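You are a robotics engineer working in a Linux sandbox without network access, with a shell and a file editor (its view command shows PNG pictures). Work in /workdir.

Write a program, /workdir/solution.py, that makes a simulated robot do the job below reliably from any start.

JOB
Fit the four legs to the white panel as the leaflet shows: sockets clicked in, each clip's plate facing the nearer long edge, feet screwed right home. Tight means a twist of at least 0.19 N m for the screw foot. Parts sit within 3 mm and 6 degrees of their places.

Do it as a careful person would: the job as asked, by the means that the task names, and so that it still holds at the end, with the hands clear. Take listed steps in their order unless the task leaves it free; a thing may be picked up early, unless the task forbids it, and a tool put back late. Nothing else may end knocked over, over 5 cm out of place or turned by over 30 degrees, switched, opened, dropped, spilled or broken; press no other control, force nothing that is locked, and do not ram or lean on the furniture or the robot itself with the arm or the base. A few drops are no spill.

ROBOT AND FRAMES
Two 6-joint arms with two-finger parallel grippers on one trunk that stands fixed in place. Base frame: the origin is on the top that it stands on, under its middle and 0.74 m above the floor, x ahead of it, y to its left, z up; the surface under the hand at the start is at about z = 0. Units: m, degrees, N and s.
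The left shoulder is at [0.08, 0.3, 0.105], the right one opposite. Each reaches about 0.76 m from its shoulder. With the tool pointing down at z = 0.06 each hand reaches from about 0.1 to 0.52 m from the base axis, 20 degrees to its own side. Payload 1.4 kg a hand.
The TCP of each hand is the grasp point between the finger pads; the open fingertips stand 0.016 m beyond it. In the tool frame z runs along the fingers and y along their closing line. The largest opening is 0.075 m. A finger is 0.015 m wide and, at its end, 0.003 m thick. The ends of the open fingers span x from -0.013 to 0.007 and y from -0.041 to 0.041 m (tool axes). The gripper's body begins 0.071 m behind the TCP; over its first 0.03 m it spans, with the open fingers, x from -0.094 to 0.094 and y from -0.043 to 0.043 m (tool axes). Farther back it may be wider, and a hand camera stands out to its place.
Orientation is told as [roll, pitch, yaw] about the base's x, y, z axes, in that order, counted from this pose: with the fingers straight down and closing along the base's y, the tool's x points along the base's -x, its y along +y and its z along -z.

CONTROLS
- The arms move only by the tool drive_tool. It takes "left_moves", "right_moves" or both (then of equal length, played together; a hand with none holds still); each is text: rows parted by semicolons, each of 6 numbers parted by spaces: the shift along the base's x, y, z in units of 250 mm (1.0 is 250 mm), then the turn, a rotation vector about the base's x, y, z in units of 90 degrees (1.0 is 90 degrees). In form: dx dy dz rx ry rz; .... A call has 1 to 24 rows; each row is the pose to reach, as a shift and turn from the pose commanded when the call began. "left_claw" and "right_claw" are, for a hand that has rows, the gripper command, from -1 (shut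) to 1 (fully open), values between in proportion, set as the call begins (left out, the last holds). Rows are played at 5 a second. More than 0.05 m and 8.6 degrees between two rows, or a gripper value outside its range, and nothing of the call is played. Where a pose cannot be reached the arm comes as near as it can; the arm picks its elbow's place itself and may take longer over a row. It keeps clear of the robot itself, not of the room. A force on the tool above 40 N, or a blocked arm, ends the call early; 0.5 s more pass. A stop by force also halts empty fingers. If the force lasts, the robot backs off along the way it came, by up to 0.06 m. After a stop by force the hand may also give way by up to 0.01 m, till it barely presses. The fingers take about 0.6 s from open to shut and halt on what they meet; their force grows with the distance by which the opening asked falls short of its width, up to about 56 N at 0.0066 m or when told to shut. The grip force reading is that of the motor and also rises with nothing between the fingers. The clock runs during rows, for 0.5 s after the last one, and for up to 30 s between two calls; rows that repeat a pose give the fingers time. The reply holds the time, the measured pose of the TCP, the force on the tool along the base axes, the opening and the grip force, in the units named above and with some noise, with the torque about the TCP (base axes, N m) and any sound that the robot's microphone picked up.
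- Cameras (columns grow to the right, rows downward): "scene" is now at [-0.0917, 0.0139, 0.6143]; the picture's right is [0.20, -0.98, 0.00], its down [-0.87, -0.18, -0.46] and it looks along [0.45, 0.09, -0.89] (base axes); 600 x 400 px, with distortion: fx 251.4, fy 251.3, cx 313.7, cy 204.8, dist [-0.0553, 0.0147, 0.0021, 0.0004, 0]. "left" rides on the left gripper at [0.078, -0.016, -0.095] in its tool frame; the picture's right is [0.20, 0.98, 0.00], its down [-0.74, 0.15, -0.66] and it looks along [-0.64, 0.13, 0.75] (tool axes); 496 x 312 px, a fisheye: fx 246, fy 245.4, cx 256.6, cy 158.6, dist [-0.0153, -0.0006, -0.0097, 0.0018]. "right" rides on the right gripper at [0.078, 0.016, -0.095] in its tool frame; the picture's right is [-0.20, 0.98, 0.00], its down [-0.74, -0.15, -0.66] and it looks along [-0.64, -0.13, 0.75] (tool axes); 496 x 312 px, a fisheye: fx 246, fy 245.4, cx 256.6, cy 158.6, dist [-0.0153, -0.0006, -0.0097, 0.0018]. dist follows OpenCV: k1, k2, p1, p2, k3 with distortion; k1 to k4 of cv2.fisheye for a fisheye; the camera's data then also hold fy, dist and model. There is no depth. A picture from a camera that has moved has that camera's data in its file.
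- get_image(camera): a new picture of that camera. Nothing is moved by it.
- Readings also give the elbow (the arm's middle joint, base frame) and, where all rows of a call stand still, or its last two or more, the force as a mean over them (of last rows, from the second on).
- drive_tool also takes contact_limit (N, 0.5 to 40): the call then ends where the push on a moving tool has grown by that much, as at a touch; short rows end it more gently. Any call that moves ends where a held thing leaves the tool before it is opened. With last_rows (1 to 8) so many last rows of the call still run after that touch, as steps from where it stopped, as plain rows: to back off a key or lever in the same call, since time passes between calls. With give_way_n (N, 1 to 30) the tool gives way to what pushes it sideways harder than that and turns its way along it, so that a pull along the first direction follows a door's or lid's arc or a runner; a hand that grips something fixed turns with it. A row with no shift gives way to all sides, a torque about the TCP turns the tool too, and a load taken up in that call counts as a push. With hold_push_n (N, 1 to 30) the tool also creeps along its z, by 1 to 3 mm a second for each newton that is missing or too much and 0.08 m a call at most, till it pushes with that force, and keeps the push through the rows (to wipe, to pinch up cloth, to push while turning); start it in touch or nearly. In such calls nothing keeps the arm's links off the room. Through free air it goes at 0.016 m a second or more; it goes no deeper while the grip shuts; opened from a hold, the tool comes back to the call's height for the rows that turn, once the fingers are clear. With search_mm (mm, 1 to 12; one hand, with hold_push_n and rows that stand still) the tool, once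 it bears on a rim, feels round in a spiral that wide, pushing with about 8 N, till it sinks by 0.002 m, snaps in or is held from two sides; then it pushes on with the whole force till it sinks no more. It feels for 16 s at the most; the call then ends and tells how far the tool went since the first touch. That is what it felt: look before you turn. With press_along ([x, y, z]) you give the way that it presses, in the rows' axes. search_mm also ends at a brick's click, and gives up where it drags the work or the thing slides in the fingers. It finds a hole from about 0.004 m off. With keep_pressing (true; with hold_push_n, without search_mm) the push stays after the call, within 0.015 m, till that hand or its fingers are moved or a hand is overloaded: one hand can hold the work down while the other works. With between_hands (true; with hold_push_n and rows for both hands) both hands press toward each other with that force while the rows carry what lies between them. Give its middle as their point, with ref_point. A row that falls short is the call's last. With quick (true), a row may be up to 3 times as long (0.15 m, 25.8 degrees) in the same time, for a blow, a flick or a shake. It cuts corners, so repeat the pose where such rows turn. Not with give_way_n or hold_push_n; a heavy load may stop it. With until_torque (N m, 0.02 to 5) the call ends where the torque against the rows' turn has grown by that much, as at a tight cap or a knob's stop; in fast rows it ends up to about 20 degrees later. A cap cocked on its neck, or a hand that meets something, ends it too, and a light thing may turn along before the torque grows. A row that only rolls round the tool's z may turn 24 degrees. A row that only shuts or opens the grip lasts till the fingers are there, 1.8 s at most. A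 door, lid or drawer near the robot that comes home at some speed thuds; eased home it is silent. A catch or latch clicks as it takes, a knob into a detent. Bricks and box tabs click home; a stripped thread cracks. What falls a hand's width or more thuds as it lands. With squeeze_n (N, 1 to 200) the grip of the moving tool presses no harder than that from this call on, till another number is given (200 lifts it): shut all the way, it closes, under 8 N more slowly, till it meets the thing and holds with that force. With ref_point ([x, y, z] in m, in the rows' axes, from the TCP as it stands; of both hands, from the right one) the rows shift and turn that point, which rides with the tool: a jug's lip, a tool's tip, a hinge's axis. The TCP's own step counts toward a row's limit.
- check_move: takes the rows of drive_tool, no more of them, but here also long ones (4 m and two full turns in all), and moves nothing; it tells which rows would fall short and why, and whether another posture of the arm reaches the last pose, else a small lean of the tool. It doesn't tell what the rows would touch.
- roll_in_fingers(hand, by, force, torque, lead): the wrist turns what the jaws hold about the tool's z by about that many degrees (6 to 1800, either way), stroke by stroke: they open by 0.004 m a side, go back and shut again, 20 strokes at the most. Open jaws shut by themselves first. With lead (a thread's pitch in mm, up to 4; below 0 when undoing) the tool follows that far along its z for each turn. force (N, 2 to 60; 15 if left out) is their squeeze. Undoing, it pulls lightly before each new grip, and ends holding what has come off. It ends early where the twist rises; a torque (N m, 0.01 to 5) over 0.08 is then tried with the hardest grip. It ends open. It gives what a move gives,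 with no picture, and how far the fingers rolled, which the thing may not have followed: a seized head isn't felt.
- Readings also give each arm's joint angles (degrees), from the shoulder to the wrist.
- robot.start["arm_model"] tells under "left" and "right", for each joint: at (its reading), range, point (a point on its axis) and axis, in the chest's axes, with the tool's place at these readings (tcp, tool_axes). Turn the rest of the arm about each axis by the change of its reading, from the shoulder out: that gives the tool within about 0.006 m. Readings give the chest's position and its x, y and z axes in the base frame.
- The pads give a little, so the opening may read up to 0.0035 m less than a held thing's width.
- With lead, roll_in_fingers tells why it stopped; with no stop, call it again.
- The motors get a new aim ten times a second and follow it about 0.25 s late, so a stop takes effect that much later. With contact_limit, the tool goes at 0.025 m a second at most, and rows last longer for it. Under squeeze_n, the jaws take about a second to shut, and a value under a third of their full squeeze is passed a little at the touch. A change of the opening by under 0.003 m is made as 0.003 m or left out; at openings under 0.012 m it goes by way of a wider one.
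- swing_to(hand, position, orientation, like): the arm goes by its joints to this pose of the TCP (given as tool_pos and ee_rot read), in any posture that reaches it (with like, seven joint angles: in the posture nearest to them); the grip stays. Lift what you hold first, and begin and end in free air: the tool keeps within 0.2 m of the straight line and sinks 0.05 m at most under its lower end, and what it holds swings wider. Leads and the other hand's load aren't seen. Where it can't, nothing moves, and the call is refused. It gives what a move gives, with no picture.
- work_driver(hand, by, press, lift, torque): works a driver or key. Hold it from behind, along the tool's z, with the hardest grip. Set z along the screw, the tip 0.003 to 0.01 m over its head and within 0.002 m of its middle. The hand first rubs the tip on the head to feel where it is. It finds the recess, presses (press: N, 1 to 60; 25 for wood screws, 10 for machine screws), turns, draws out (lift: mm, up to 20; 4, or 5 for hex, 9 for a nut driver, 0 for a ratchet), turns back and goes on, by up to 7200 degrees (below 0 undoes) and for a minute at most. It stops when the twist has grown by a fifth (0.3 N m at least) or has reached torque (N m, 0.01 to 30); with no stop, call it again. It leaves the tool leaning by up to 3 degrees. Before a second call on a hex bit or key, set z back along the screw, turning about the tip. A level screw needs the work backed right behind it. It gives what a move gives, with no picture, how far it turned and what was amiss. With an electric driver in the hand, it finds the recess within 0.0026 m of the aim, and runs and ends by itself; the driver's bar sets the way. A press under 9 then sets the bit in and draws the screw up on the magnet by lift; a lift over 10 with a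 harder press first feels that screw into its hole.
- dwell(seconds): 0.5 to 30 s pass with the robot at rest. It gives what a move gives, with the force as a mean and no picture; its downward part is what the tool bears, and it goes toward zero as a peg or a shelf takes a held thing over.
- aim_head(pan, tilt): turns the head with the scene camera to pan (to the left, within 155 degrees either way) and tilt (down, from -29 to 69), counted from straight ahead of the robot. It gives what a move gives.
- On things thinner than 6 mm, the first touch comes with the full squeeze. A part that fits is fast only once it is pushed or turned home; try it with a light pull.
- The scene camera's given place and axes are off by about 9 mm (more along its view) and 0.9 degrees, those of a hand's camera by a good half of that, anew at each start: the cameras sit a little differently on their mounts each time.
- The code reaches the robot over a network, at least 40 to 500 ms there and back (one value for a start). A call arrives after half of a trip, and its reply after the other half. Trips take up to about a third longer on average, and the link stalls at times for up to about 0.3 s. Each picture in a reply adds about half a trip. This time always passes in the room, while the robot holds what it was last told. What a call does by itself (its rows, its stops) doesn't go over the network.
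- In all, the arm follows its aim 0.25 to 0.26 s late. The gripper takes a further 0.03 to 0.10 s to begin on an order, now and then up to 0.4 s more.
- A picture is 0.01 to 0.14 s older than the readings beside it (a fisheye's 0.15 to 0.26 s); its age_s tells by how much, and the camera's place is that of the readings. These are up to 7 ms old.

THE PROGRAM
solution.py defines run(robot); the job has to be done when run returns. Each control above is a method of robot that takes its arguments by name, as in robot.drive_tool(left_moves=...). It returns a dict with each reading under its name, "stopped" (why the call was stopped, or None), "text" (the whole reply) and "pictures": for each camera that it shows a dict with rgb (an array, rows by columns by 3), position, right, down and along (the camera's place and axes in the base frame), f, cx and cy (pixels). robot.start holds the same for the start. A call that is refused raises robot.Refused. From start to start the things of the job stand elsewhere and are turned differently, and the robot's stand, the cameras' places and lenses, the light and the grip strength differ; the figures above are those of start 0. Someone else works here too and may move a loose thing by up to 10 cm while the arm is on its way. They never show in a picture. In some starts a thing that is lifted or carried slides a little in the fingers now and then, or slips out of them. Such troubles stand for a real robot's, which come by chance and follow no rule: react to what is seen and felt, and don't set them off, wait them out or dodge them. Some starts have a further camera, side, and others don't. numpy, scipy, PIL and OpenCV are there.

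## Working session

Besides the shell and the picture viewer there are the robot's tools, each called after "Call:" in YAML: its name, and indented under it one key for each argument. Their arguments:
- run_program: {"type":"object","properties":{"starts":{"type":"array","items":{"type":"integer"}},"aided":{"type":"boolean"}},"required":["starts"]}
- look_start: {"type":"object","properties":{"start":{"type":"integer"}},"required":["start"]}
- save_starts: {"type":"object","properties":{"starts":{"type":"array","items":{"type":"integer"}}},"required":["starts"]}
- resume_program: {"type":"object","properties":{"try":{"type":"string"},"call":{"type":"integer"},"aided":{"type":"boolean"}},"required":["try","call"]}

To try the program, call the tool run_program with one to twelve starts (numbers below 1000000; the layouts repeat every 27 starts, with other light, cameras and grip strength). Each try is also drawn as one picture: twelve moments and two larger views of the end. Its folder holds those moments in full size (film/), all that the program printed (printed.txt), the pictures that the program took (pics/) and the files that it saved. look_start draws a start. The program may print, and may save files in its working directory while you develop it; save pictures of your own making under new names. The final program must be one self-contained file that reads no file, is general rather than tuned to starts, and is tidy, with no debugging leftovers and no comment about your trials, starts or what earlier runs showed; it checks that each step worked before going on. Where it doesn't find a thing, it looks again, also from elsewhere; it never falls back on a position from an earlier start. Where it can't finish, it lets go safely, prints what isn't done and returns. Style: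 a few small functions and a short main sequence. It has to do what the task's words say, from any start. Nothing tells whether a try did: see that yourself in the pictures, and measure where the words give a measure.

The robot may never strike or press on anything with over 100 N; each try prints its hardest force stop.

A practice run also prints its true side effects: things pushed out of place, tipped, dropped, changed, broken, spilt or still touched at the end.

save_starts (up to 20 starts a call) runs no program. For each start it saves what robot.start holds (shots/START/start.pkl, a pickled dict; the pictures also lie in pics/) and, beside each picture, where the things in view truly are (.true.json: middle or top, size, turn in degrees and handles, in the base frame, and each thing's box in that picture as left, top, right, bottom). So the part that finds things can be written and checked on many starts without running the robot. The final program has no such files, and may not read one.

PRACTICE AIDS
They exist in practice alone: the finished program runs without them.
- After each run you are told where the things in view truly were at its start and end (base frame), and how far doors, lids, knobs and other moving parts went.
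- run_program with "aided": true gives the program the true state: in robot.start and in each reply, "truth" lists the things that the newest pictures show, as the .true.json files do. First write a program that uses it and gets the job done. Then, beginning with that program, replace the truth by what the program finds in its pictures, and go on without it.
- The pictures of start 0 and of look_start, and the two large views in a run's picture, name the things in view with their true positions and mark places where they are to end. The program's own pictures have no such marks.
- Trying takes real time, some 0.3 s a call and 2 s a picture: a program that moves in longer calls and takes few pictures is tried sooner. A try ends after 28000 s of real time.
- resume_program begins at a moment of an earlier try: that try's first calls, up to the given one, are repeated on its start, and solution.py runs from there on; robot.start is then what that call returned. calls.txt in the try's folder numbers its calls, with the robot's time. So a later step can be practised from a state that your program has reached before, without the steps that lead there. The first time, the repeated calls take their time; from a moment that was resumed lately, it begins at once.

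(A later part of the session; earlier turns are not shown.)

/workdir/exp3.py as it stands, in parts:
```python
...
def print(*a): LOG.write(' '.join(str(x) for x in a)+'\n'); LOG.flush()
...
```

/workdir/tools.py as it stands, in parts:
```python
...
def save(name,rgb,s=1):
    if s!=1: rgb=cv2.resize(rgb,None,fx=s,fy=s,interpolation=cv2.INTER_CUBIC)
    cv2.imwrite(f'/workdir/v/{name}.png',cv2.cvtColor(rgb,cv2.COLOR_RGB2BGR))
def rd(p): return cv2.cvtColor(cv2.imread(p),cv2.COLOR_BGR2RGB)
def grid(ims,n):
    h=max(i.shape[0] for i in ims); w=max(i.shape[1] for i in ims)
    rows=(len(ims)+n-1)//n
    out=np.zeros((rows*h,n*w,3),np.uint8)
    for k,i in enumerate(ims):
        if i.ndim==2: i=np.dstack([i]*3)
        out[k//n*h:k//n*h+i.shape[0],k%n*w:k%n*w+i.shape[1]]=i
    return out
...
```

```bash
cd /workdir; sed -n 1330,1680p solution.py
```

```text
        pose, score = refine([view], 'panel', expected, [0.002] * 3 + [0.4] * 3)
    else:
        expected, mouth = bench.hole(leg) @ shift(z=SEAT[UNDER[kind]]), [0, 0, HEIGHT[UNDER[kind]]]
        freedom = [0.0015] * 3 + [0.5 if kind == 'tube' else 1.5] * 2 + [0]
        pose, score = find_fitted([view], bench.legs[leg], UNDER[kind], freedom)
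    return (apply(pose, [mouth]) - apply(expected, [mouth]))[0] * (score > 0.25)


def held_end(arm):
    return place(arm.tool @ arm.held.pose)


def click_in(arm, mouth):
    """Presses the socket down harder and harder, unless it stands on the rim; tells whether it clicked home."""
    clicks = arm.clicks
    for force in 10, 18, 24, 30, PUSH, PUSH + 3:
        pushed = arm.push(force)
        if arm.clicks > clicks or not pushed or force > 10 and held_end(arm)[2] > mouth[2] - 0.002:
            break
    arm.push(force / 2)
    arm.push(3)
    return arm.clicks > clicks


def hop(arm, mouth, hover):
    """Lowers the held part from just above a mouth; tells whether it went in."""
    tool = mouth @ inv(arm.held.pose)
    arm.slide_to(shift(z=hover) @ tool, 0.008)
    arm.settle(shift(z=hover) @ tool, 0.0006, 3)
    if arm.held.kind != 'socket':
        return arm.slide_to(shift(z=-min(ENTRY[arm.held.kind] - 0.0035, 0.016)) @ tool, 0.003)
    arm.slide_to(shift(z=-0.005) @ tool, 0.003)
    return click_in(arm, place(mouth))


def lift_off(arm):
    """Lifts the held part a little and shakes it, so that a tube on which it has jammed drops back into its socket."""
    arm.push(0)
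    tool = shift(z=0.012) @ arm.tool
    for x, y in (0, 0), (0.007, 0), (-0.007, 0), (0, 0.007), (0, -0.007), (0, 0):
        arm.slide_to(shift(x, y) @ tool, 0.015)


def feel_in(bench, arm, leg, seat):
    """Gets the held part past the mouth. Where it lands on the rim, it is tried at the spot that is then the
    likeliest, with a new look now and then. Gives the seat as it was felt."""
    kind, untried = arm.held.kind, np.ones(len(SPOTS))
    mouth = shift(z=ENTRY[kind]) @ seat
    for _ in range(8):
        seen, hover = mouth_shift(bench, look_at_load(arm), kind, leg), 0.005
        for _ in range(4):
            odds = untried / (1 + (norm((SPOTS - seen)[:, :2]) / 0.002) ** 2) ** 2
            spot = SPOTS[ndimage.gaussian_filter(odds.reshape(61, 61), 2.5).argmax()] + seen * [0, 0, 1]
            went, landed = hop(arm, shift(*spot) @ mouth, hover), held_end(arm) - place(mouth)
            inside = landed[2] < seen[2] - 0.006
            if went or inside and kind == 'foot':  # once its thread has caught, a foot would draw the tube out
                return shift(*landed[:2], seen[2]) @ seat
            for tried, weight in (landed, 0.9), (spot, 0.4):
                untried *= 1 - weight * np.exp(-(norm((SPOTS - tried)[:, :2]) / CAPTURE[kind]) ** 4)
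            if inside:
                break
            hover = np.clip(landed[2] - seen[2] + 0.0035, 0.002, 0.012)
            arm.push(0)
        lift_off(arm)
        arm.slide_to(shift(z=OVER) @ mouth @ inv(arm.held.pose))
        untried **= 0.75
    raise Failed('a %s does not go into its place' % kind)


def lower(arm, tool):
    """Slides the held part down to its seat, easing off where it binds; gives the distance that is left."""
    for _ in range(3):
        if arm.slide_to(shift(z=0.003) @ tool, 0.008):
            arm.slide_to(shift(z=-0.003) @ tool, 0.003)
            break
        arm.push(0)
        tool = shift(*(place(arm.tool) - place(tool))[:2]) @ tool
    return place(arm.tool)[2] - place(tool)[2]


def fit(bench, arm, leg):
    """Puts the held part onto a leg, and checks that it stays there."""
    kind = arm.held.kind
    seat = carry_over(bench, arm, [seat_of(bench, kind, leg)], ENTRY[kind] + OVER, PUSH * DOWN * (kind == 'socket'))
    tool = feel_in(bench, arm, leg, seat) @ inv(arm.held.pose)
    short = 0 if kind == 'socket' else lower(arm, tool)
    if short > 0.006 and kind == 'tube':  # a clip slides down the rest of the way, and a foot is screwed down
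        lift_off(arm)
        raise Failed('a tube sticks in its socket')
    let_go(arm, ENTRY[kind] + OVER - short)
    parts = dict(bench.legs[leg], **{kind: Part(kind, seat)})
    if kind != 'clip':  # a clip shows better from the side, when its foot is screwed in
        view, moves = arm.look(), shift(*lattice(*[[-0.004, 0, 0.004]] * 2, [short]).T)
        _, score = find_fitted([view], parts, kind, [0.0015] * 3 + [1, 1, 0], moves)
        if score < 0.38:
            raise Failed('a %s has not stayed in its place' % kind)
    bench.legs[leg] = parts


def add_part(bench, kind):
    """Gets a part to a leg, setting it down on the way where one grasp will not do."""
    for _ in range(3):
        move = next_move(bench, kind)
        if move is None:
            break
        arm, part, put, leg, spot = move
        pick(bench, arm, part, put)
        if spot is None:
            return fit(bench, arm, leg)
        set_down(bench, arm, [spot])
    clips = [part for part in bench.loose if part.kind == kind == 'clip']
    if clips:
        drag_free(bench, clips[bench.surveys % len(clips)])
    raise Failed('no %s can be got to its place' % kind)


# ---------------------------------------------------------------- screwing a foot home

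HOME = 0.0775  # the lower end of a foot that is home, over the panel
THREAD = 1150  # degrees that run a foot down, with some to spare
TIGHT = 0.19 + 0.03  # as the wrist feels it, with its own friction
WAYS = 0, -30, 30, -60, 60, -90, 90  # to wedge a tube, counted from the clip's plate


class Twister:
    """A hand at a leg's foot. The tube stands loose in its socket, and only friction keeps it from turning along:
    pressing down is enough to run the foot in, and for the last twist the tube is also tipped and wedged over, best
    toward the clip's plate. Tipped away from the plate, it takes the clip along."""

    def __init__(self, bench, leg):
        self.hole, self.parts = bench.hole(leg), bench.legs[leg]
        self.angle = self.give = self.tilt = self.way = self.wedge = 0
        self.arm, self.half, self.wedging_way, self.grasp, self.above = self.choose_grasp(bench)

    def choose_grasp(self, bench):
        """The arm, half of its stroke, the way to wedge the tube, the grasp and the pose from which it is reached."""
        def risks_over(half, tilt=0, way=0, lift=0, force=NO_FORCE):
            force = (self.hole @ turn(z=way))[:3, :3] @ force
            risk = grasp_risks(arm, 'foot', self.foot(0, tilt, way), blocks, lift, 0, force)
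            return [ndimage.maximum_filter1d(risk, 2 * k + 1, mode='wrap') for k in half]

        entry = np.searchsorted(LEANS, np.maximum(LEANS, 15))  # an upright hand cannot rise far near the shoulder
        choices = []
        for arm in bench.arms:
            blocks = bench.blocks(arm, self.parts['foot'])
            always = np.maximum(risks_over([0], lift=0.035)[0][entry], *risks_over([2], 6, 180, force=10 * DOWN))
            turning = risks_over(range(7), force=18 * DOWN)
            for way in WAYS:
                wedging, = risks_over([2], 6, way, force=[9.5, 0, -36])
                for half in 3, 4, 5, 6:
                    risk = np.max([always, wedging, turning[half]], 0) + 24 / half + abs(way) / 30
                    choices.append((risk.min(), arm, 10 * half, way, *np.unravel_index(risk.argmin(), risk.shape)))
        risk, arm, half, way, lean, spin = min(choices, key=lambda choice: choice[0])
        if risk == np.inf:
            raise Failed('a foot cannot be turned')
        above = shift(z=0.035) @ self.foot(0) @ grasps('foot')[entry[lean], spin]
        return arm, half, way, grasps('foot')[lean, spin], above

    def foot(self, angles, tilt=0, way=0):
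        """The foot's pose, with the tube tipped over its lower edge some way round from the nearer long edge."""
        edge = turn(z=way) @ shift(0.016, 0, SEAT['tube'])
        return self.hole @ edge @ turn(y=tilt) @ inv(edge) @ shift(z=HOME - 0.0015) @ turn(z=angles)

    def go(self, end, push=0, step=0.04):
        """Turns the hand about the leg, pressing on the foot."""
        feet = self.foot(np.linspace(self.angle, end, 2 + int(abs(end - self.angle) / 10))[1:], self.tilt, self.way)
        joints, caps, self.angle = self.arm.readings_for(feet @ self.grasp), place(feet @ shift(z=0.031)), end
        push = min(push, 1 / strain(self.arm.lead(joints, caps, DOWN)).max())
        force, moment = [[self.wedge, 0, -push], [0, 0.02 * self.wedge, 0]] @ (self.hole @ turn(z=self.way))[:3, :3].T
        if not self.arm.follow(joints + self.give + self.arm.lead(joints, caps, force, moment), step):
            raise Failed('the hand was stopped while it turned a foot')

    def twist(self):
        """The twist that the hand feels about the foot."""
        cap = place(self.arm.tool @ inv(self.grasp) @ shift(z=0.031))
        return (self.arm.torque + np.cross(place(self.arm.tool) - cap, self.arm.force))[2]

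    def take(self, angle, push):
        """Grips the foot with the hand turned by an angle, and presses on it."""
        self.go(angle)
        self.arm.settle(self.foot(angle) @ self.grasp, 0.0015, 2)
        self.arm.grip(0)
        if not holds(self.arm, 'foot'):
            raise Failed('the fingers missed a foot')
        self.go(angle, push, 0.015)

    def tip(self, push, tilt, way, wedge=0):
        self.give = self.arm.joints - self.arm.readings_for(self.foot(self.angle) @ self.grasp)
        self.tilt, self.way, self.wedge = tilt, way, wedge
        self.go(self.angle, push, 0.005)

    def release(self):
        """Lets go; a leg that was tipped is first pressed straight into the panel again."""
        if self.tilt:
            self.tilt = self.wedge = 0
            self.go(self.angle, PUSH, 0.01)
        self.give = 0
        self.go(self.angle, 2, 0.015)
        self.arm.grip(opening('foot'))

    def run_down(self):
        """One stroke; gives the degrees that the foot went."""
        self.take(self.half, 18)
        self.go(-self.half, 18)
        self.release()
        return 2 * self.half - 7

    def tighten(self):
        """One stroke against the thread's end, in long steps, as the tube would creep along with short ones.
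        Gives the twist that the foot stood."""
        push, twists = PUSH, []
        self.take(22, 26)
        self.tip(push, 6, self.wedging_way, 9.5)
        for angle in 20, 17, 4, -9, -22:
            push = np.clip(push + 0.6 * (PUSH - norm(self.arm.force)), 25, 42)
            self.go(angle, push)
            twists.append(self.twist())
        self.release()
        return np.mean(twists[-3:])

    def find_clip(self):
        """Looks from both sides how far the clip's plate faces askew."""
        views = []
        for angle in sorted([-self.half, self.half], key=lambda angle: abs(angle - self.angle)):
            self.go(angle)
            views.append(self.arm.look())
        pose, score = find_fitted(views, self.parts, 'clip', [0.0015] * 3 + [1, 1, 6], turn(z=range(-24, 13, 6)))
        if score < 0.36:
            pose, score = find_fitted(views, self.parts, 'clip', [0.0015] * 3 + [1, 1, 6], turn(z=range(-177, 180, 6)))
        if score < 0.25:
            raise Failed('a clip is not to be seen on its leg')
        return yaw_of(inv(self.hole) @ pose)

    def straighten_clip(self):
        """Turns the clip toward the edge, tipping the tube farther while it does not follow; gives what is left."""
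        askew, tilt = self.find_clip(), 5.5
        for _ in range(8):
            if abs(askew) < 2.5:
                break
            before, start = askew, np.clip(askew / 2, -20, 20)
            self.take(start, 8.5)
            self.tip(10, tilt, askew + 180)
            self.go(-start, 10)
            self.release()
            askew = self.find_clip()
            tilt = min(tilt + 0.4 * ((before - askew) / start < 0.8), 7.1)
        return askew


def screw_home(bench, leg):
    """Runs a foot down, tightens it, and turns the clip to face the edge."""
    hand = Twister(bench, leg)
    arm = hand.arm
    bench.park(but=arm)
    arm.grip(opening('foot'))
    bench.travel(arm, arm.readings_for(hand.above))
    if not arm.slide_to(hand.foot(0) @ hand.grasp):
        raise Failed('the fingers met something at a foot')
    twists = []
    while bench.thread_left[leg] is not None:
        if len(twists) == 6:
            raise Failed('a foot does not come tight')
        while bench.thread_left[leg] > 0:
            bench.thread_left[leg] -= hand.run_down()
        twists.append(hand.tighten())
        bench.thread_left[leg] = None if sum(twist > TIGHT for twist in twists) == 2 else 200 * (twists[-1] < 0.1)
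    hand.parts['foot'].pose = hand.hole @ shift(z=HOME)
    askew = hand.straighten_clip()
    hand.go(0)
    arm.slide_to(hand.above)
    if abs(askew) > 4.5:
        raise Failed('a clip stays askew')
    bench.finished.append(leg)


# ---------------------------------------------------------------- the job

TRIES = 9


def free_hands(bench):
    """After a mishap: lifts the hands, and sets down what they hold."""
    for arm in bench.arms:
        if arm.held and holds(arm, arm.held.kind):
            arm.push(0)
            kind, ends = arm.held.kind, held_end(arm) - apply(bench.panel, HOLES)
            on_leg = norm(ends[:, :2]).min() < 0.03
            arm.slide_to(shift(z=max(SEAT[kind] + ENTRY[kind] + OVER - ends[0, 2], 0) if on_leg else 0.01) @ arm.tool)
            set_down(bench, arm, free_spots(bench, kind) + [arm.held.origin])
        elif abs(arm.aim - mirrored(arm, PARKED)).max() > 1:
            arm.follow([arm.joints], 0.01)
            arm.grip(min(arm.width + 0.018, OPEN) if arm.width < 0.048 else OPEN)
            arm.held = None
            arm.slide_to(shift(z=0.03) @ arm.tool)


def attempt(bench, step, *what):
    """Does a step; where it goes wrong, the table is looked over and it is begun anew."""
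    for tries in range(TRIES):
        try:
            if tries or bench.fixed is UNSEEN:
                free_hands(bench)
                bench.survey()
            return step(bench, *what)
        except (Failed, bench.robot.Refused) as trouble:
            if tries == TRIES - 1:
                raise
            print('Looking again, as %s.' % trouble)


def build_legs(bench):
    for kind in KINDS:
        while bench.lacking(kind):
            attempt(bench, add_part, kind)
            for leg, parts in enumerate(bench.legs):
                if 'foot' in parts and leg not in bench.finished:
                    attempt(bench, screw_home, leg)


def give_up(bench, trouble):
    print('Not finished: %s.' % trouble)
    for leg, parts in enumerate(bench.legs):
        if leg not in bench.finished:
            lacking = [kind for kind in KINDS if kind not in parts] + ['screwing home']
            print('Leg %d lacks: %s.' % (leg + 1, ', '.join(lacking)))
    with contextlib.suppress(Failed, bench.robot.Refused):
        free_hands(bench)
    with contextlib.suppress(Failed, bench.robot.Refused):
        for arm in bench.arms:
            if arm.held:  # there was no good place for it, so it is lowered onto what lies beneath
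                arm.slide_to(shift(z=-held_end(arm)[2]) @ arm.tool, 0.005)
                let_go(arm, LIFT)
        bench.park()


def run(robot):
    bench = Bench(robot)
    try:
        bench.calibrate()
        build_legs(bench)
        bench.park()
        print('All four legs are fitted.')
    except (Failed, robot.Refused) as trouble:
        give_up(bench, trouble)
```

View /workdir/runs/070_start455/film.png

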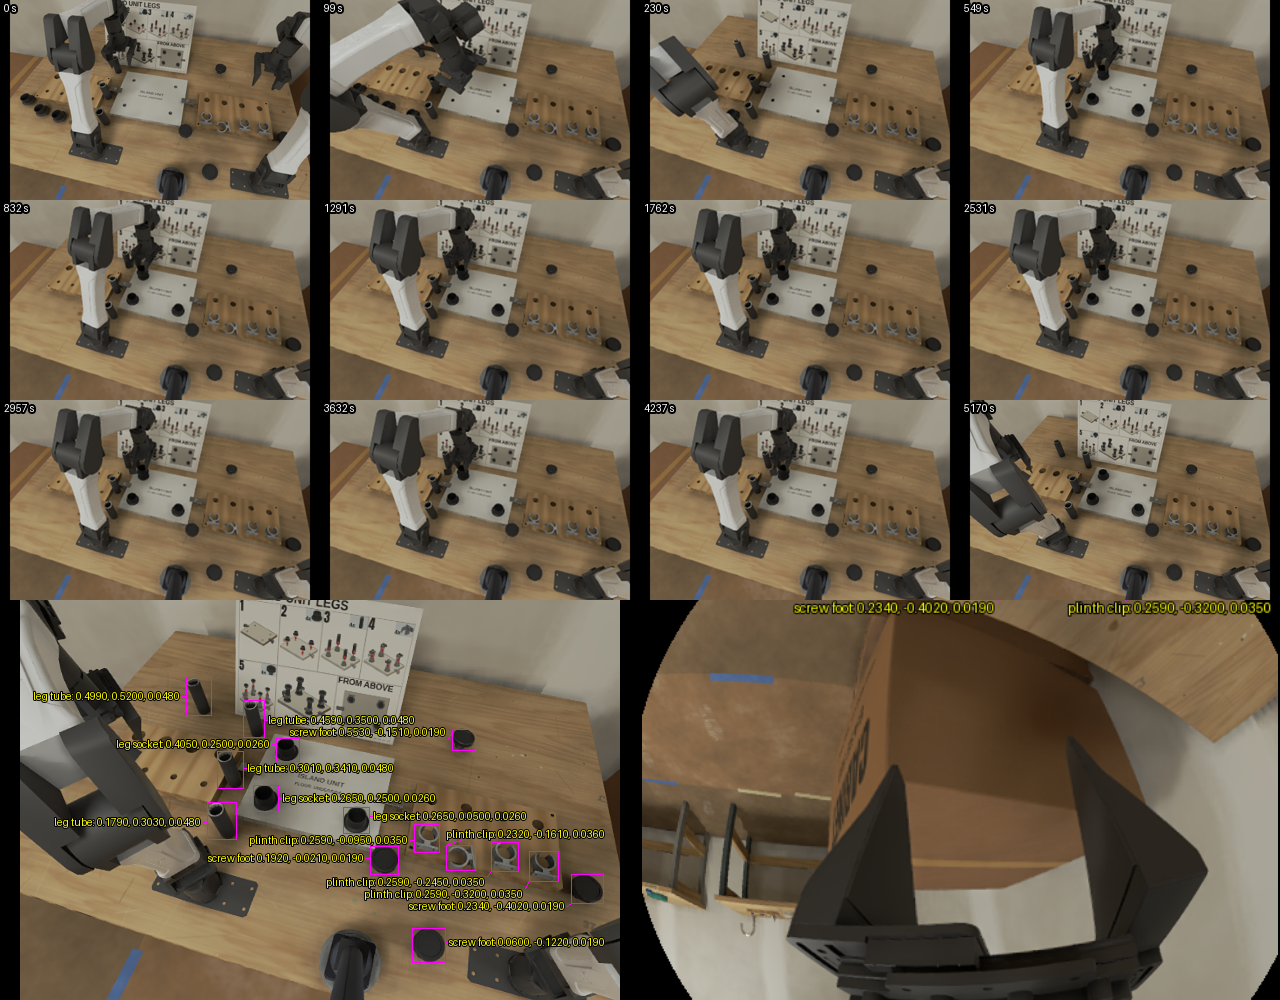

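View /workdir/runs/070_start457/film.png

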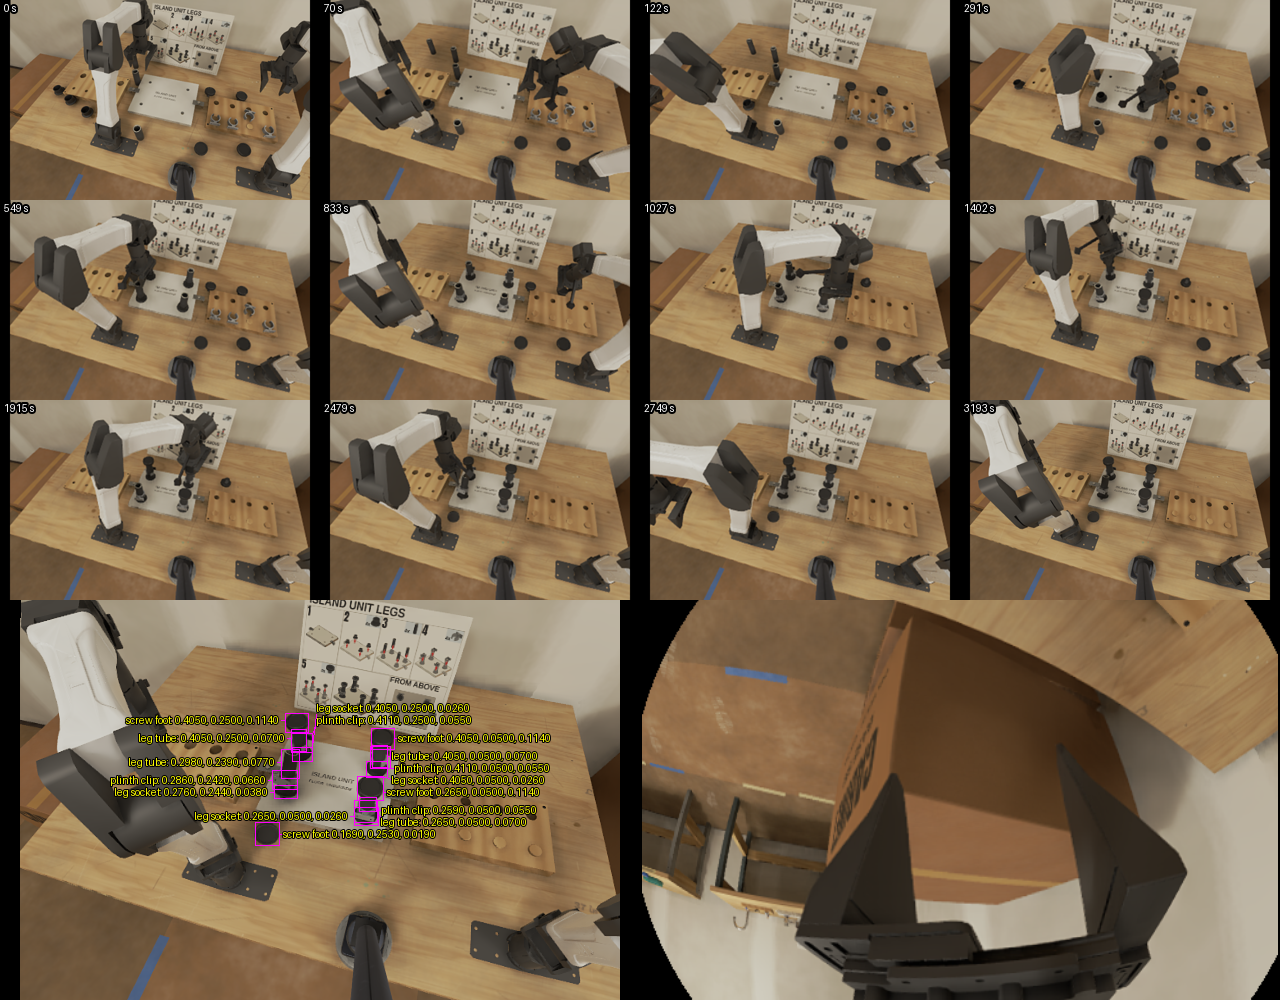

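```bash
cd /workdir; head -c 1500 runs/070_start455/calls.txt; echo; grep -n -i -E "snap|pop|thud|stopped|block|refus|swing" runs/070_start455/calls.txt | cut -c1-260 | head -30; cat src/z_debug.py; cat xs.py; cat mk.sh lg.sh
```

```text
1 1.0 s drive_tool
2 2.1 s drive_tool
3 4.3 s drive_tool
4 6.5 s drive_tool
5 7.8 s aim_head
6 7.9 s get_image
7 8.9 s drive_tool
8 9.1 s get_image
9 10.1 s drive_tool
10 13.2 s drive_tool
11 14.0 s drive_tool
12 14.2 s get_image
13 15.7 s drive_tool
14 16.6 s drive_tool
15 16.7 s get_image
16 18.2 s drive_tool
17 19.1 s drive_tool
18 19.2 s get_image
19 20.5 s drive_tool
20 21.4 s drive_tool
21 21.5 s get_image
22 23.8 s drive_tool
23 24.7 s drive_tool
24 24.8 s get_image
25 26.9 s drive_tool
26 27.7 s drive_tool
27 27.8 s get_image
28 30.0 s drive_tool
29 30.8 s drive_tool
30 30.9 s get_image
31 32.5 s drive_tool
32 33.3 s drive_tool
33 33.5 s get_image
34 37.0 s drive_tool
35 37.8 s drive_tool
36 38.0 s get_image
37 38.9 s drive_tool
38 39.0 s get_image
39 44.7 s drive_tool
40 46.1 s drive_tool
41 47.0 s drive_tool
42 52.7 s drive_tool
43 54.7 s drive_tool
44 55.6 s drive_tool
45 55.7 s get_image
46 57.7 s drive_tool
47 58.5 s drive_tool
48 58.6 s get_image
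49 60.4 s drive_tool
50 61.2 s drive_tool
51 61.3 s get_image
52 63.5 s drive_tool
53 64.3 s drive_tool
54 64.5 s get_image
55 66.2 s drive_tool
56 67.0 s drive_tool
57 67.2 s get_image
58 70.7 s drive_tool
59 71.5 s drive_tool
60 71.7 s get_image
61 73.4 s drive_tool
62 74.2 s drive_tool
63 74.4 s get_image
64 77.1 s drive_tool
65 78.0 s drive_tool
66 78.1 s get_image
67 80.2 s drive_tool
68 81.1 s drive_tool
69 81.2 s get_image
70 84.7 s drive_tool
71 85.5 s drive_tool
72 86.3 s drive_tool
73 87.2 s drive_tool
74 88.0
276:276 341.3 s swing_to
import pickle, time
np.set_printoptions(precision=4, suppress=True, linewidth=200)
_LOG = []; SPY = []
KIND = {'leg socket': 'socket', 'leg tube': 'tube', 'plinth clip': 'clip', 'screw foot': 'foot'}
def DEBUG(*a, sep=' '):
    if not _LOG: _LOG.append(open('log.txt', 'w'))
    _LOG[0].write(('%d ' % SPY[0].calls if SPY else '') + sep.join(('%.4g' % x if isinstance(x, (float, np.floating)) else str(x)) for x in a) + '\n'); _LOG[0].flush()
def DUMP(name, thing):
    pickle.dump(thing, open(name + '.pkl', 'wb'))
def slim(v): return dict(v.__dict__, rgb=None, free=None)
class Spy:
    """counts calls and keeps the newest truth"""
    def __init__(s, robot): s.r = robot; s.start = robot.start; s.Refused = robot.Refused; s.truth = []; s.last = []; s.calls = 0; s.pics = 0; s.note(robot.start); SPY[:] = [s]
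    def note(s, r):
        for t in r.get('truth') or []:
            s.truth = [u for u in s.truth if not (u['name'] == t['name'] and norm(np.subtract(u['centre'], t['centre'])) < 0.03)] + [t]
        s.last = r.get('truth') or s.last
    def __getattr__(s, k):
        def f(**a):
            if s.calls > 3600: raise RuntimeError('too many calls')
            s.calls += 1; r = getattr(s.r, k)(**a); s.note(r)
            heard = [l for l in r['text'].split('\n') if l.startswith('heard')]
            heard += [l[:150] for l in r['text'].split('\n') if 'out of reach' in l]
            if r['stopped'] or heard: DEBUG('!!', k, r['stopped'] or '', *heard)
            return r
        return f
_TR = []
def TRACE(arm, rows):
    if not _TR: _TR.append(open('trace.txt', 'w'))
    _TR[0].write(' '.join('%.4f' % v for v in [SPY[0].calls, arm.sign, rows, bool(arm.reply['stopped']), arm.width, *arm.aim, *arm.joints, *arm.force, *arm.torque, *place(arm.tool)]) + '\n'); _TR[0].flush()
def MM(x): return np.round(np.asarray(x) * 1000, 1)
def TRUE(part, newest=False):
    c = place(part.pose @ shift(0.0065 * (part.kind == 'clip'), 0, HEIGHT[part.kind] / 2)); tilt = np.degrees(np.arccos(min(1, part.pose[2, 2])))
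    out = '%s tilt %.0f' % (c.round(3), tilt) + (' yaw %.1f' % yaw_of(part.pose) if part.kind == 'clip' else '')
    ts = [t for t in (SPY[0].last if newest else SPY[0].truth) if t['name'] in KIND and (not newest or KIND[t['name']] == part.kind)] if SPY else []
    if not ts: return out
    t = min(ts, key=lambda t: norm(t['centre'] - c) + 0.03 * (KIND[t['name']] != part.kind))
    return out + ' | %s off %s tilt %d yaw %d' % (KIND[t['name']] if KIND[t['name']] != part.kind else 'ok', MM(c - t['centre']).round().astype(int), t['tilt'], (t['yaw'] + (90 if part.kind == 'clip' else 180)) % 360 - 180 + (0 if part.kind != 'clip' else 0) if part.kind != 'clip' else (t['yaw'] + 90) % 360 - 180)
def state_of(bench):
    return dict({k: v for k, v in bench.__dict__.items() if k not in ('robot', 'arms', 'loose', 'legs')}, loose=[(p.kind, p.pose) for p in bench.loose], legs=[{k: p.pose for k, p in leg.items()} for leg in bench.legs],
                arms=[{k: v for k, v in a.__dict__.items() if k not in ('robot', 'reply', 'held')} for a in bench.arms], calls=SPY[0].calls if SPY else 0)
def SURVEYED(bench, views): DUMP('survey_%d' % SPY[0].calls, dict(state_of(bench), views=[slim(v) for v in views], truth=SPY[0].truth))
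def CHECK(bench):
    bench.arms[0].drive([bench.arms[0].aim]); DEBUG('CHECKPOINT'); DUMP('state_%d' % SPY[0].calls, state_of(bench))
SHOTS = []
def KEEP(tag, views, part):
    SHOTS.append(dict(tag=tag, call=SPY[0].calls, views=[slim(v) for v in views], kind=part.kind, pose=part.pose, truth=SPY[0].last)); DUMP('shot_%d_%s' % (SPY[0].calls, tag), SHOTS.pop())
def restore(bench, st):
    bench.__dict__.update({k: v for k, v in st.items() if k not in ('arms', 'loose', 'legs', 'calls', 'views', 'truth')})
    bench.loose = [Part(*p) for p in st['loose']]; bench.legs = [{k: Part(k, p) for k, p in leg.items()} for leg in st['legs']]
    for a, d in zip(bench.arms, st['arms']): a.__dict__.update(d)
    if SPY: SPY[0].calls = st['calls']
    return bench
def LEG(hand, snap=False):
    if snap and SPY[0].last: SPY[0].get_image(camera=hand.arm.side)
    out = {}
    for t in SPY[0].last:
        if t['name'] in KIND and norm((t['centre'] - place(hand.hole))[:2]) < 0.03: out[KIND[t['name']]] = t
    s = ' '.join('%s %.0f/%d' % (k[0], (t['yaw'] + 270 * (k == 'clip') - yaw_of(hand.hole) * (k == 'clip') + 180) % 360 - 180, t['tilt']) for k, t in sorted(out.items()))
    if 'foot' in out and 'tube' in out: s += ' z %.3f rel %d' % (out['foot']['centre'][2], (out['foot']['yaw'] - out['tube']['yaw']) % 360)
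    return s

def resumed(robot, run, state, anchor=True):
    import os
    here = os.getcwd().split('_start')[-1].split('_')[0]
    spy = Spy(robot); spy.start = dict(spy.start, pictures=pickle.load(open('/workdir/shots/0/start.pkl', 'rb'))['pictures'])
    bench = restore(Bench(spy), pickle.load(open('/workdir/runs/%s_start%s/state_%d.pkl' % (run, here, state), 'rb')))
    if int(run) <= 38:
        import glob
        D = pickle.load(open(sorted(glob.glob('/workdir/runs/%s_start%s/survey_*.pkl' % (run, here)))[0], 'rb'))
        for arm in bench.arms:
            V = [d for d in D['views'] if (d['on_tool'][1, 3] < 0) == (arm.side == 'left')]
            Rs = [(given_pose(d['lens']) @ inv(d['on_tool']))[:3, :3] for d in V]
            x = np.linalg.lstsq(np.vstack([np.c_[R, np.eye(3)] for R in Rs]), np.concatenate([R @ place(d['on_tool']) for R, d in zip(Rs, V)]), rcond=None)[0]
            M = V[0]['on_tool'].copy(); M[:3, 3] = x[:3]
            arm.mount = M @ arm.mount; arm.base = shift(*x[3:]) @ arm.base
    for arm in bench.arms:
        r = arm.read(SPY[0].start)
        if anchor and abs(arm.joints - arm.aim).max() > 2:
            arm.anchor()
    return bench
def guarded(f):
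    def run(robot):
        import traceback
        try: f(robot)
        except Exception as e: DEBUG('CRASH', traceback.format_exc()[-900:]); print('CRASH', repr(e))
    return run
def resumed_at(robot, run, call, leg=None):
    """state in the middle of a step: last checkpoint, held part from the last load shot, aims from the trace"""
    import os, glob
    d = '/workdir/runs/%s_start%s/' % (run, os.getcwd().split('_start')[-1].split('_')[0])
    last = lambda pat, k: max((n, f) for f in glob.glob(d + pat) for n in [int(f.split('/')[-1].split('_')[1].split('.')[0])] if n <= call)
    bench = resumed(robot, run, last('state_*.pkl', 1)[0], False); SPY[0].calls = call
    T = np.loadtxt(d + 'trace.txt'); T = T[T[:, 0] <= call]
    for arm in bench.arms: arm.aim = T[T[:, 1] == arm.sign][-1, 5:11]
    arm = bench.arms[int(T[-1, 1] < 0)]
    D = pickle.load(open(last('shot_*_load.pkl', 1)[1], 'rb')); v = D['views'][0]
    view = View(v['lens'], v['pose']); view.mingled = [D['kind']]
    held = Part(D['kind'], inv(v['tool']) @ D['pose'])
    arm.held = Part(D['kind'], inv(v['tool']) @ find_load(view, v['tool'], held), shift(0.12, 0, 0))
    return bench, arm
def AT(arm, bench, leg):
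    SPY[0].get_image(camera=arm.side); out = ''
    for t in SPY[0].last:
        if t['name'] in KIND and norm((t['centre'] - place(bench.hole(leg)))[:2]) < 0.04: out += ' %s %s/%d' % (KIND[t['name']][0], MM(t['centre']).astype(int), t['tilt'])
    return out
#!/bin/bash
cd /workdir; cat src/[a-y]_*.py src/z_debug.py "$@" > solution.py; python -c "import solution"
#!/bin/bash
# lg.sh run_start from to
awk -v a=$2 -v b=$3 '/^[0-9]/{c=$1} c>=a&&c<=b' runs/$1/log.txt | grep -v "${4:-^   \| site \| grasp lean}" | cut -c1-${5:-170}
```

```bash
cd /workdir; sed -n 200,420p runs/070_start455/calls.txt | awk '{printf "%s:%s:%s ", $1,$2,substr($4,1,3)} END{print ""}'; ls runs/070_start455/pics | head -150 | tr '\n' ' ' | cut -c1-1500; echo; grep -n swing runs/070_start457/calls.txt; cat tools.py | head -60
```

```text
200:259.6:dri 201:260.5:dri 202:261.3:dri 203:262.2:dri 204:263.0:dri 205:263.9:dri 206:264.0:get 207:265.6:dri 208:269.7:dri 209:270.5:dri 210:270.7:get 211:272.0:dri 212:272.8:dri 213:273.0:get 214:274.5:dri 215:275.4:dri 216:275.5:get 217:277.1:dri 218:278.0:dri 219:278.8:dri 220:279.7:dri 221:281.2:dri 222:282.2:dri 223:283.1:dri 224:284.0:dri 225:284.8:dri 226:284.9:get 227:290.3:dri 228:291.2:dri 229:291.3:get 230:292.4:dri 231:293.2:dri 232:294.1:dri 233:294.9:dri 234:295.8:dri 235:296.6:dri 236:297.5:dri 237:298.3:dri 238:299.2:dri 239:300.1:dri 240:300.9:dri 241:302.0:dri 242:303.2:dri 243:304.5:dri 244:305.5:dri 245:306.8:dri 246:308.0:dri 247:308.9:dri 248:309.9:dri 249:310.8:dri 250:311.6:dri 251:312.5:dri 252:313.4:dri 253:314.3:dri 254:314.4:get 255:315.9:dri 256:321.4:dri 257:322.2:dri 258:322.4:get 259:323.6:dri 260:324.4:dri 261:324.5:get 262:325.9:dri 263:326.8:dri 264:326.9:get 265:328.5:dri 266:329.3:dri 267:330.2:dri 268:331.0:dri 269:332.6:dri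 270:333.4:dri 271:334.3:dri 272:335.1:dri 273:336.0:dri 274:336.1:get 275:340.5:dri 276:341.3:swi 277:342.1:dri 278:343.2:dri 279:344.0:dri 280:344.9:dri 281:345.8:dri 282:347.0:dri 283:352.1:dri 284:352.9:dri 285:353.0:get 286:354.6:dri 287:355.4:dri 288:355.5:get 289:357.1:dri 290:357.9:dri 291:358.1:get 292:359.6:dri 293:360.4:dri 294:360.6:get 295:362.1:dri 296:363.0:dri 297:363.1:get 298:364.7:dri 299:365.5:dri 300:365.6:get 301:367.2:dri 302:368.0:dri 303:368.1:get 304:369.7:dri 305:370.5:dri 306:370.6:get 307:372.2:dri 308:373.0:dri 309:373.2:get 310:378.1:dri 311:379.0:dri 312:379.1:get 313:380.7:dri 314:381.6:dri 315:381.7:get 316:383.2:dri 317:384.1:dri 318:384.2:get 319:385.7:dri 320:386.6:dri 321:386.8:get 322:388.3:dri 323:389.1:dri 324:389.3:get 325:390.8:dri 326:391.6:dri 327:391.8:get 328:393.3:dri 329:394.1:dri 330:394.3:get 331:398.0:dri 332:398.9:dri 333:404.4:dri 334:405.9:dri 335:406.7:dri 336:406.9:get 337:408.5:dri 338:409.4:dri 339:409.5:get 340:411.2:dri 341:412.1:dri 342:412.2:get 343:413.7:dri 344:414.6:dri 345:414.7:get 346:416.3:dri 347:417.1:dri 348:417.2:get 349:418.8:dri 350:419.6:dri 351:419.8:get 352:424.9:dri 353:425.8:dri 354:425.9:get 355:427.4:dri 356:428.3:dri 357:428.4:get 358:429.9:dri 359:430.8:dri 360:430.9:get 361:432.5:dri 362:433.3:dri 363:433.4:get 364:435.0:dri 365:435.9:dri 366:436.0:get 367:469.4:dri 368:470.4:dri 369:472.2:dri 370:473.1:dri 371:473.2:get 372:474.4:dri 373:475.3:dri 374:475.4:get 375:476.8:dri 376:477.6:dri 377:477.8:get 378:479.3:dri 379:480.2:dri 380:481.0:dri 381:481.9:dri 382:483.4:dri 383:484.3:dri 384:485.2:dri 385:486.0:dri 386:486.8:dri 387:487.0:get 388:491.9:dri 389:492.8:dri 390:492.9:get 391:494.0:dri 392:494.8:dri 393:495.7:dri 394:496.6:dri 395:497.4:dri 396:498.3:dri 397:499.1:dri 398:500.6:dri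 399:501.6:dri 400:502.8:dri 401:503.9:dri 402:504.7:dri 403:505.6:dri 404:506.4:dri 405:507.3:dri 406:508.1:dri 407:509.0:dri 408:509.8:dri 409:511.0:dri 410:512.2:dri 411:513.4:dri 412:514.5:dri 413:515.3:dri 414:516.2:dri 415:517.0:dri 416:517.9:dri 417:518.7:dri 418:519.6:dri 419:520.4:dri 420:521.5:dri 
000_left.json 000_left.png 000_right.json 000_right.png 000_scene.json 000_scene.png 007_scene.json 007_scene.png 009_left.json 009_left.png 014_left.json 014_left.png 017_left.json 017_left.png 021_left.json 021_left.png 024_left.json 024_left.png 028_left.json 028_left.png 031_left.json 031_left.png 035_left.json 035_left.png 038_left.json 038_left.png 042_left.json 042_left.png 044_right.json 044_right.png 053_right.json 053_right.png 057_right.json 057_right.png 060_right.json 060_right.png 064_right.json 064_right.png 067_right.json 067_right.png 071_right.json 071_right.png 074_right.json 074_right.png 078_right.json 078_right.png 081_right.json 081_right.png 095_left.json 095_left.png 098_left.json 098_left.png 1002_left.json 1002_left.png 1005_left.json 1005_left.png 1008_left.json 1008_left.png 1019_left.json 1019_left.png 1022_left.json 1022_left.png 102_left.json 102_left.png 105_left.json 105_left.png 1080_left.json 1080_left.png 109_left.json 109_left.png 112_left.json 112_left.png 1139_left.json 1139_left.png 115_left.json 115_left.png 1196_left.json 1196_left.png 119_left.json 119_left.png 122_left.json 122_left.png 1252_left.json 1252_left.png 126_left.json 126_left.png 129_left.json 129_left.png 1309_left.json 1309_left.png 132_left.json 132_left.png 1366_left.json 1366_left.png 136_left.json 136_left.png 139_left.json 139_left.png 1424_left.json 1424_left.png 143_left.json 143_left.png 1486_left.json 1486_left.png 1505_left.json 1505_left.png 1508_left.json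 

871:871 838.9 s swing_to
import pickle, cv2, numpy as np, json
def load(n): return pickle.load(open(f'/workdir/shots/{n}/start.pkl','rb'))
def save(name,rgb,s=1):
    if s!=1: rgb=cv2.resize(rgb,None,fx=s,fy=s,interpolation=cv2.INTER_CUBIC)
    cv2.imwrite(f'/workdir/v/{name}.png',cv2.cvtColor(rgb,cv2.COLOR_RGB2BGR))
def rd(p): return cv2.cvtColor(cv2.imread(p),cv2.COLOR_BGR2RGB)
def grid(ims,n):
    h=max(i.shape[0] for i in ims); w=max(i.shape[1] for i in ims)
    rows=(len(ims)+n-1)//n
    out=np.zeros((rows*h,n*w,3),np.uint8)
    for k,i in enumerate(ims):
        if i.ndim==2: i=np.dstack([i]*3)
        out[k//n*h:k//n*h+i.shape[0],k%n*w:k%n*w+i.shape[1]]=i
    return out
def truth(n):
    out={}
    for c in ('scene','left','right'):
        for t in json.load(open(f'/workdir/shots/{n}/pics/000_{c}.true.json'))['things']:
            out[(t['name'],tuple(t['centre']))]=t
    return list(out.values())
def lpic(path):
    p=json.load(open(path+'.json')); p={k:(np.array(v) if isinstance(v,list) else v) for k,v in p.items()}; p['rgb']=rd(path+'.png'); return p
```

```bash
cd /workdir; cat > t110.py <<'E'
import sys, glob, re, cv2, numpy as np
from tools import *
run, a, b = sys.argv[1], int(sys.argv[2]), int(sys.argv[3])
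every = int(sys.argv[4]) if len(sys.argv) > 4 else 1
fs = sorted([f for f in glob.glob('runs/%s/pics/*.png' % run)], key=lambda f: int(f.split('/')[-1].split('_')[0]))
calls = [l.split() for l in open('runs/%s/calls.txt' % run)]
gi = [int(c[0]) for c in calls if c[3] == 'get_image']
fs = [f for f in fs if not f.split('/')[-1].startswith('000_')]
print(len(gi), len(fs))
ims = []
for c, f in zip(gi, fs):
    if a <= c <= b:
        im = rd(f).copy(); cv2.putText(im, '%d %s' % (c, f.split('/')[-1][:-4]), (5, 15), 0, 0.5, (255, 255, 0), 1); ims.append(im)
ims = ims[::every][:12]
save('g', grid(ims, 3))
E
python t110.py 070_start455 264 312
```

```text
384 384
```

View /workdir/v/g.png

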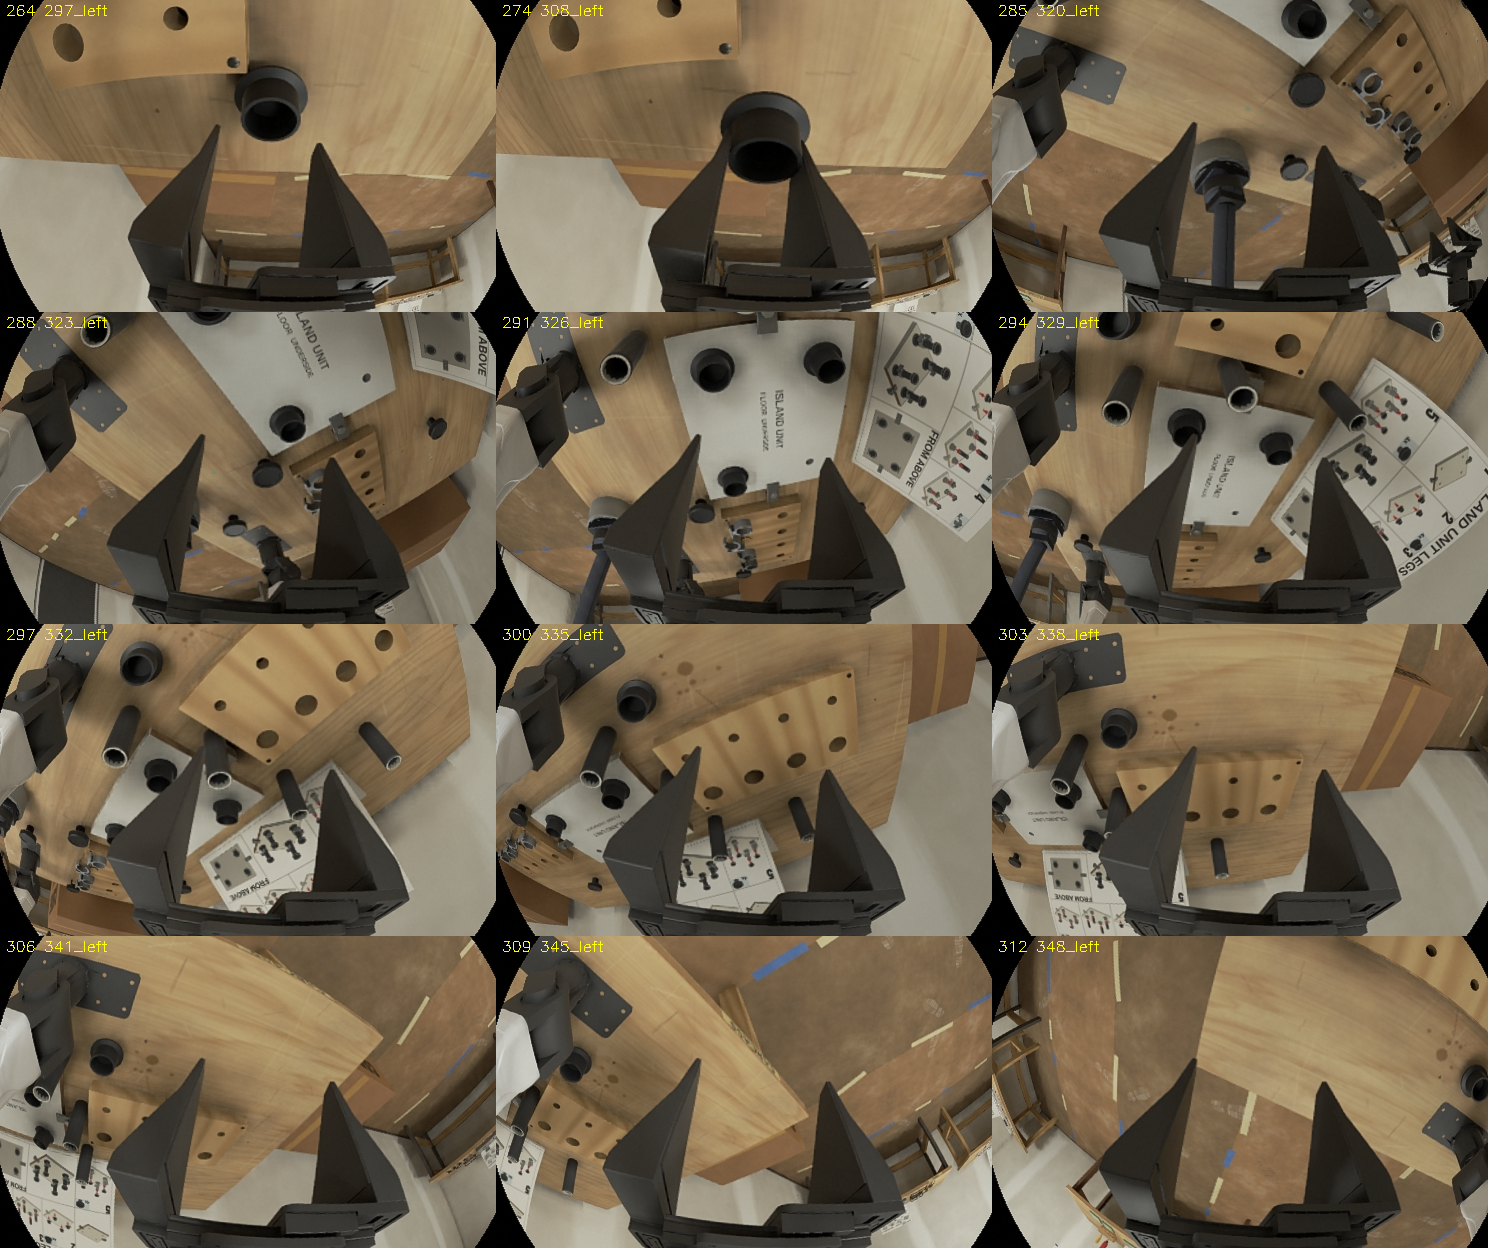

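```bash
cd /workdir; awk '$4=="get_image"{printf "%s ", $1} END{print ""}' runs/070_start457/calls.txt | tr ' ' '\n' | awk '$1>1400 && $1<2000' | tr '\n' ' '
```

```text
1407 1410 1413 1425 1428 1447 1450 1453 1463 1466 1488 1609 1612 1624 1627 1640 1643 1655 1658 1668 1671 1674 1691 1694 1713 1716 1719 1736 1739 1759 1876 1879 1882 1885 1888 1891 1894 1897 1900 1903 1906 1909 1912 1915 1918 1924 1927 1930 1933 1936 1939 1942 1945 1948 1951 1972 1975 1978 1981 1984 1987 1990 1993 1996 1999 
```

```bash
cd /workdir; python t110.py 070_start457 1713 1897; sed -n 1739,1876p runs/070_start457/calls.txt | awk '{printf "%s:%.1f ", $1,$2-p; p=$2} END{print ""}'
```

```text
420 420
1739:2040.4 1740:0.9 1741:0.8 1742:0.7 1743:0.8 1744:0.8 1745:0.8 1746:0.8 1747:0.7 1748:0.8 1749:0.8 1750:0.8 1751:0.7 1752:0.8 1753:1.0 1754:0.7 1755:0.8 1756:0.8 1757:0.7 1758:0.8 1759:0.1 1760:1.8 1761:1.0 1762:0.9 1763:0.7 1764:0.8 1765:0.9 1766:0.7 1767:2.4 1768:0.8 1769:0.8 1770:1.4 1771:1.0 1772:4.2 1773:0.9 1774:1.0 1775:4.2 1776:0.8 1777:0.7 1778:1.5 1779:1.0 1780:4.2 1781:0.9 1782:1.0 1783:4.2 1784:0.8 1785:1.5 1786:0.9 1787:4.2 1788:1.0 1789:1.0 1790:4.1 1791:0.8 1792:1.5 1793:0.9 1794:4.3 1795:1.0 1796:0.9 1797:4.3 1798:0.8 1799:0.8 1800:1.4 1801:1.0 1802:4.2 1803:1.0 1804:0.9 1805:4.2 1806:0.8 1807:1.4 1808:1.0 1809:4.2 1810:1.0 1811:0.9 1812:4.2 1813:0.8 1814:0.7 1815:1.5 1816:1.0 1817:4.2 1818:1.0 1819:0.9 1820:4.2 1821:0.8 1822:0.8 1823:1.5 1824:0.9 1825:4.2 1826:1.0 1827:0.9 1828:4.2 1829:0.8 1830:1.4 1831:1.0 1832:4.2 1833:1.0 1834:0.9 1835:4.2 1836:0.8 1837:1.4 1838:1.0 1839:4.2 1840:1.0 1841:0.9 1842:4.2 1843:0.8 1844:0.7 1845:1.5 1846:1.0 1847:4.2 1848:0.9 1849:1.0 1850:3.0 1851:0.8 1852:1.5 1853:1.3 1854:4.4 1855:0.8 1856:0.7 1857:1.0 1858:1.0 1859:0.9 1860:2.6 1861:1.2 1862:1.0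 1863:2.9 1864:0.8 1865:0.8 1866:1.1 1867:0.8 1868:1.0 1869:0.7 1870:0.8 1871:0.8 1872:1.2 1873:5.7 1874:2.5 1875:0.8 1876:0.1 
```

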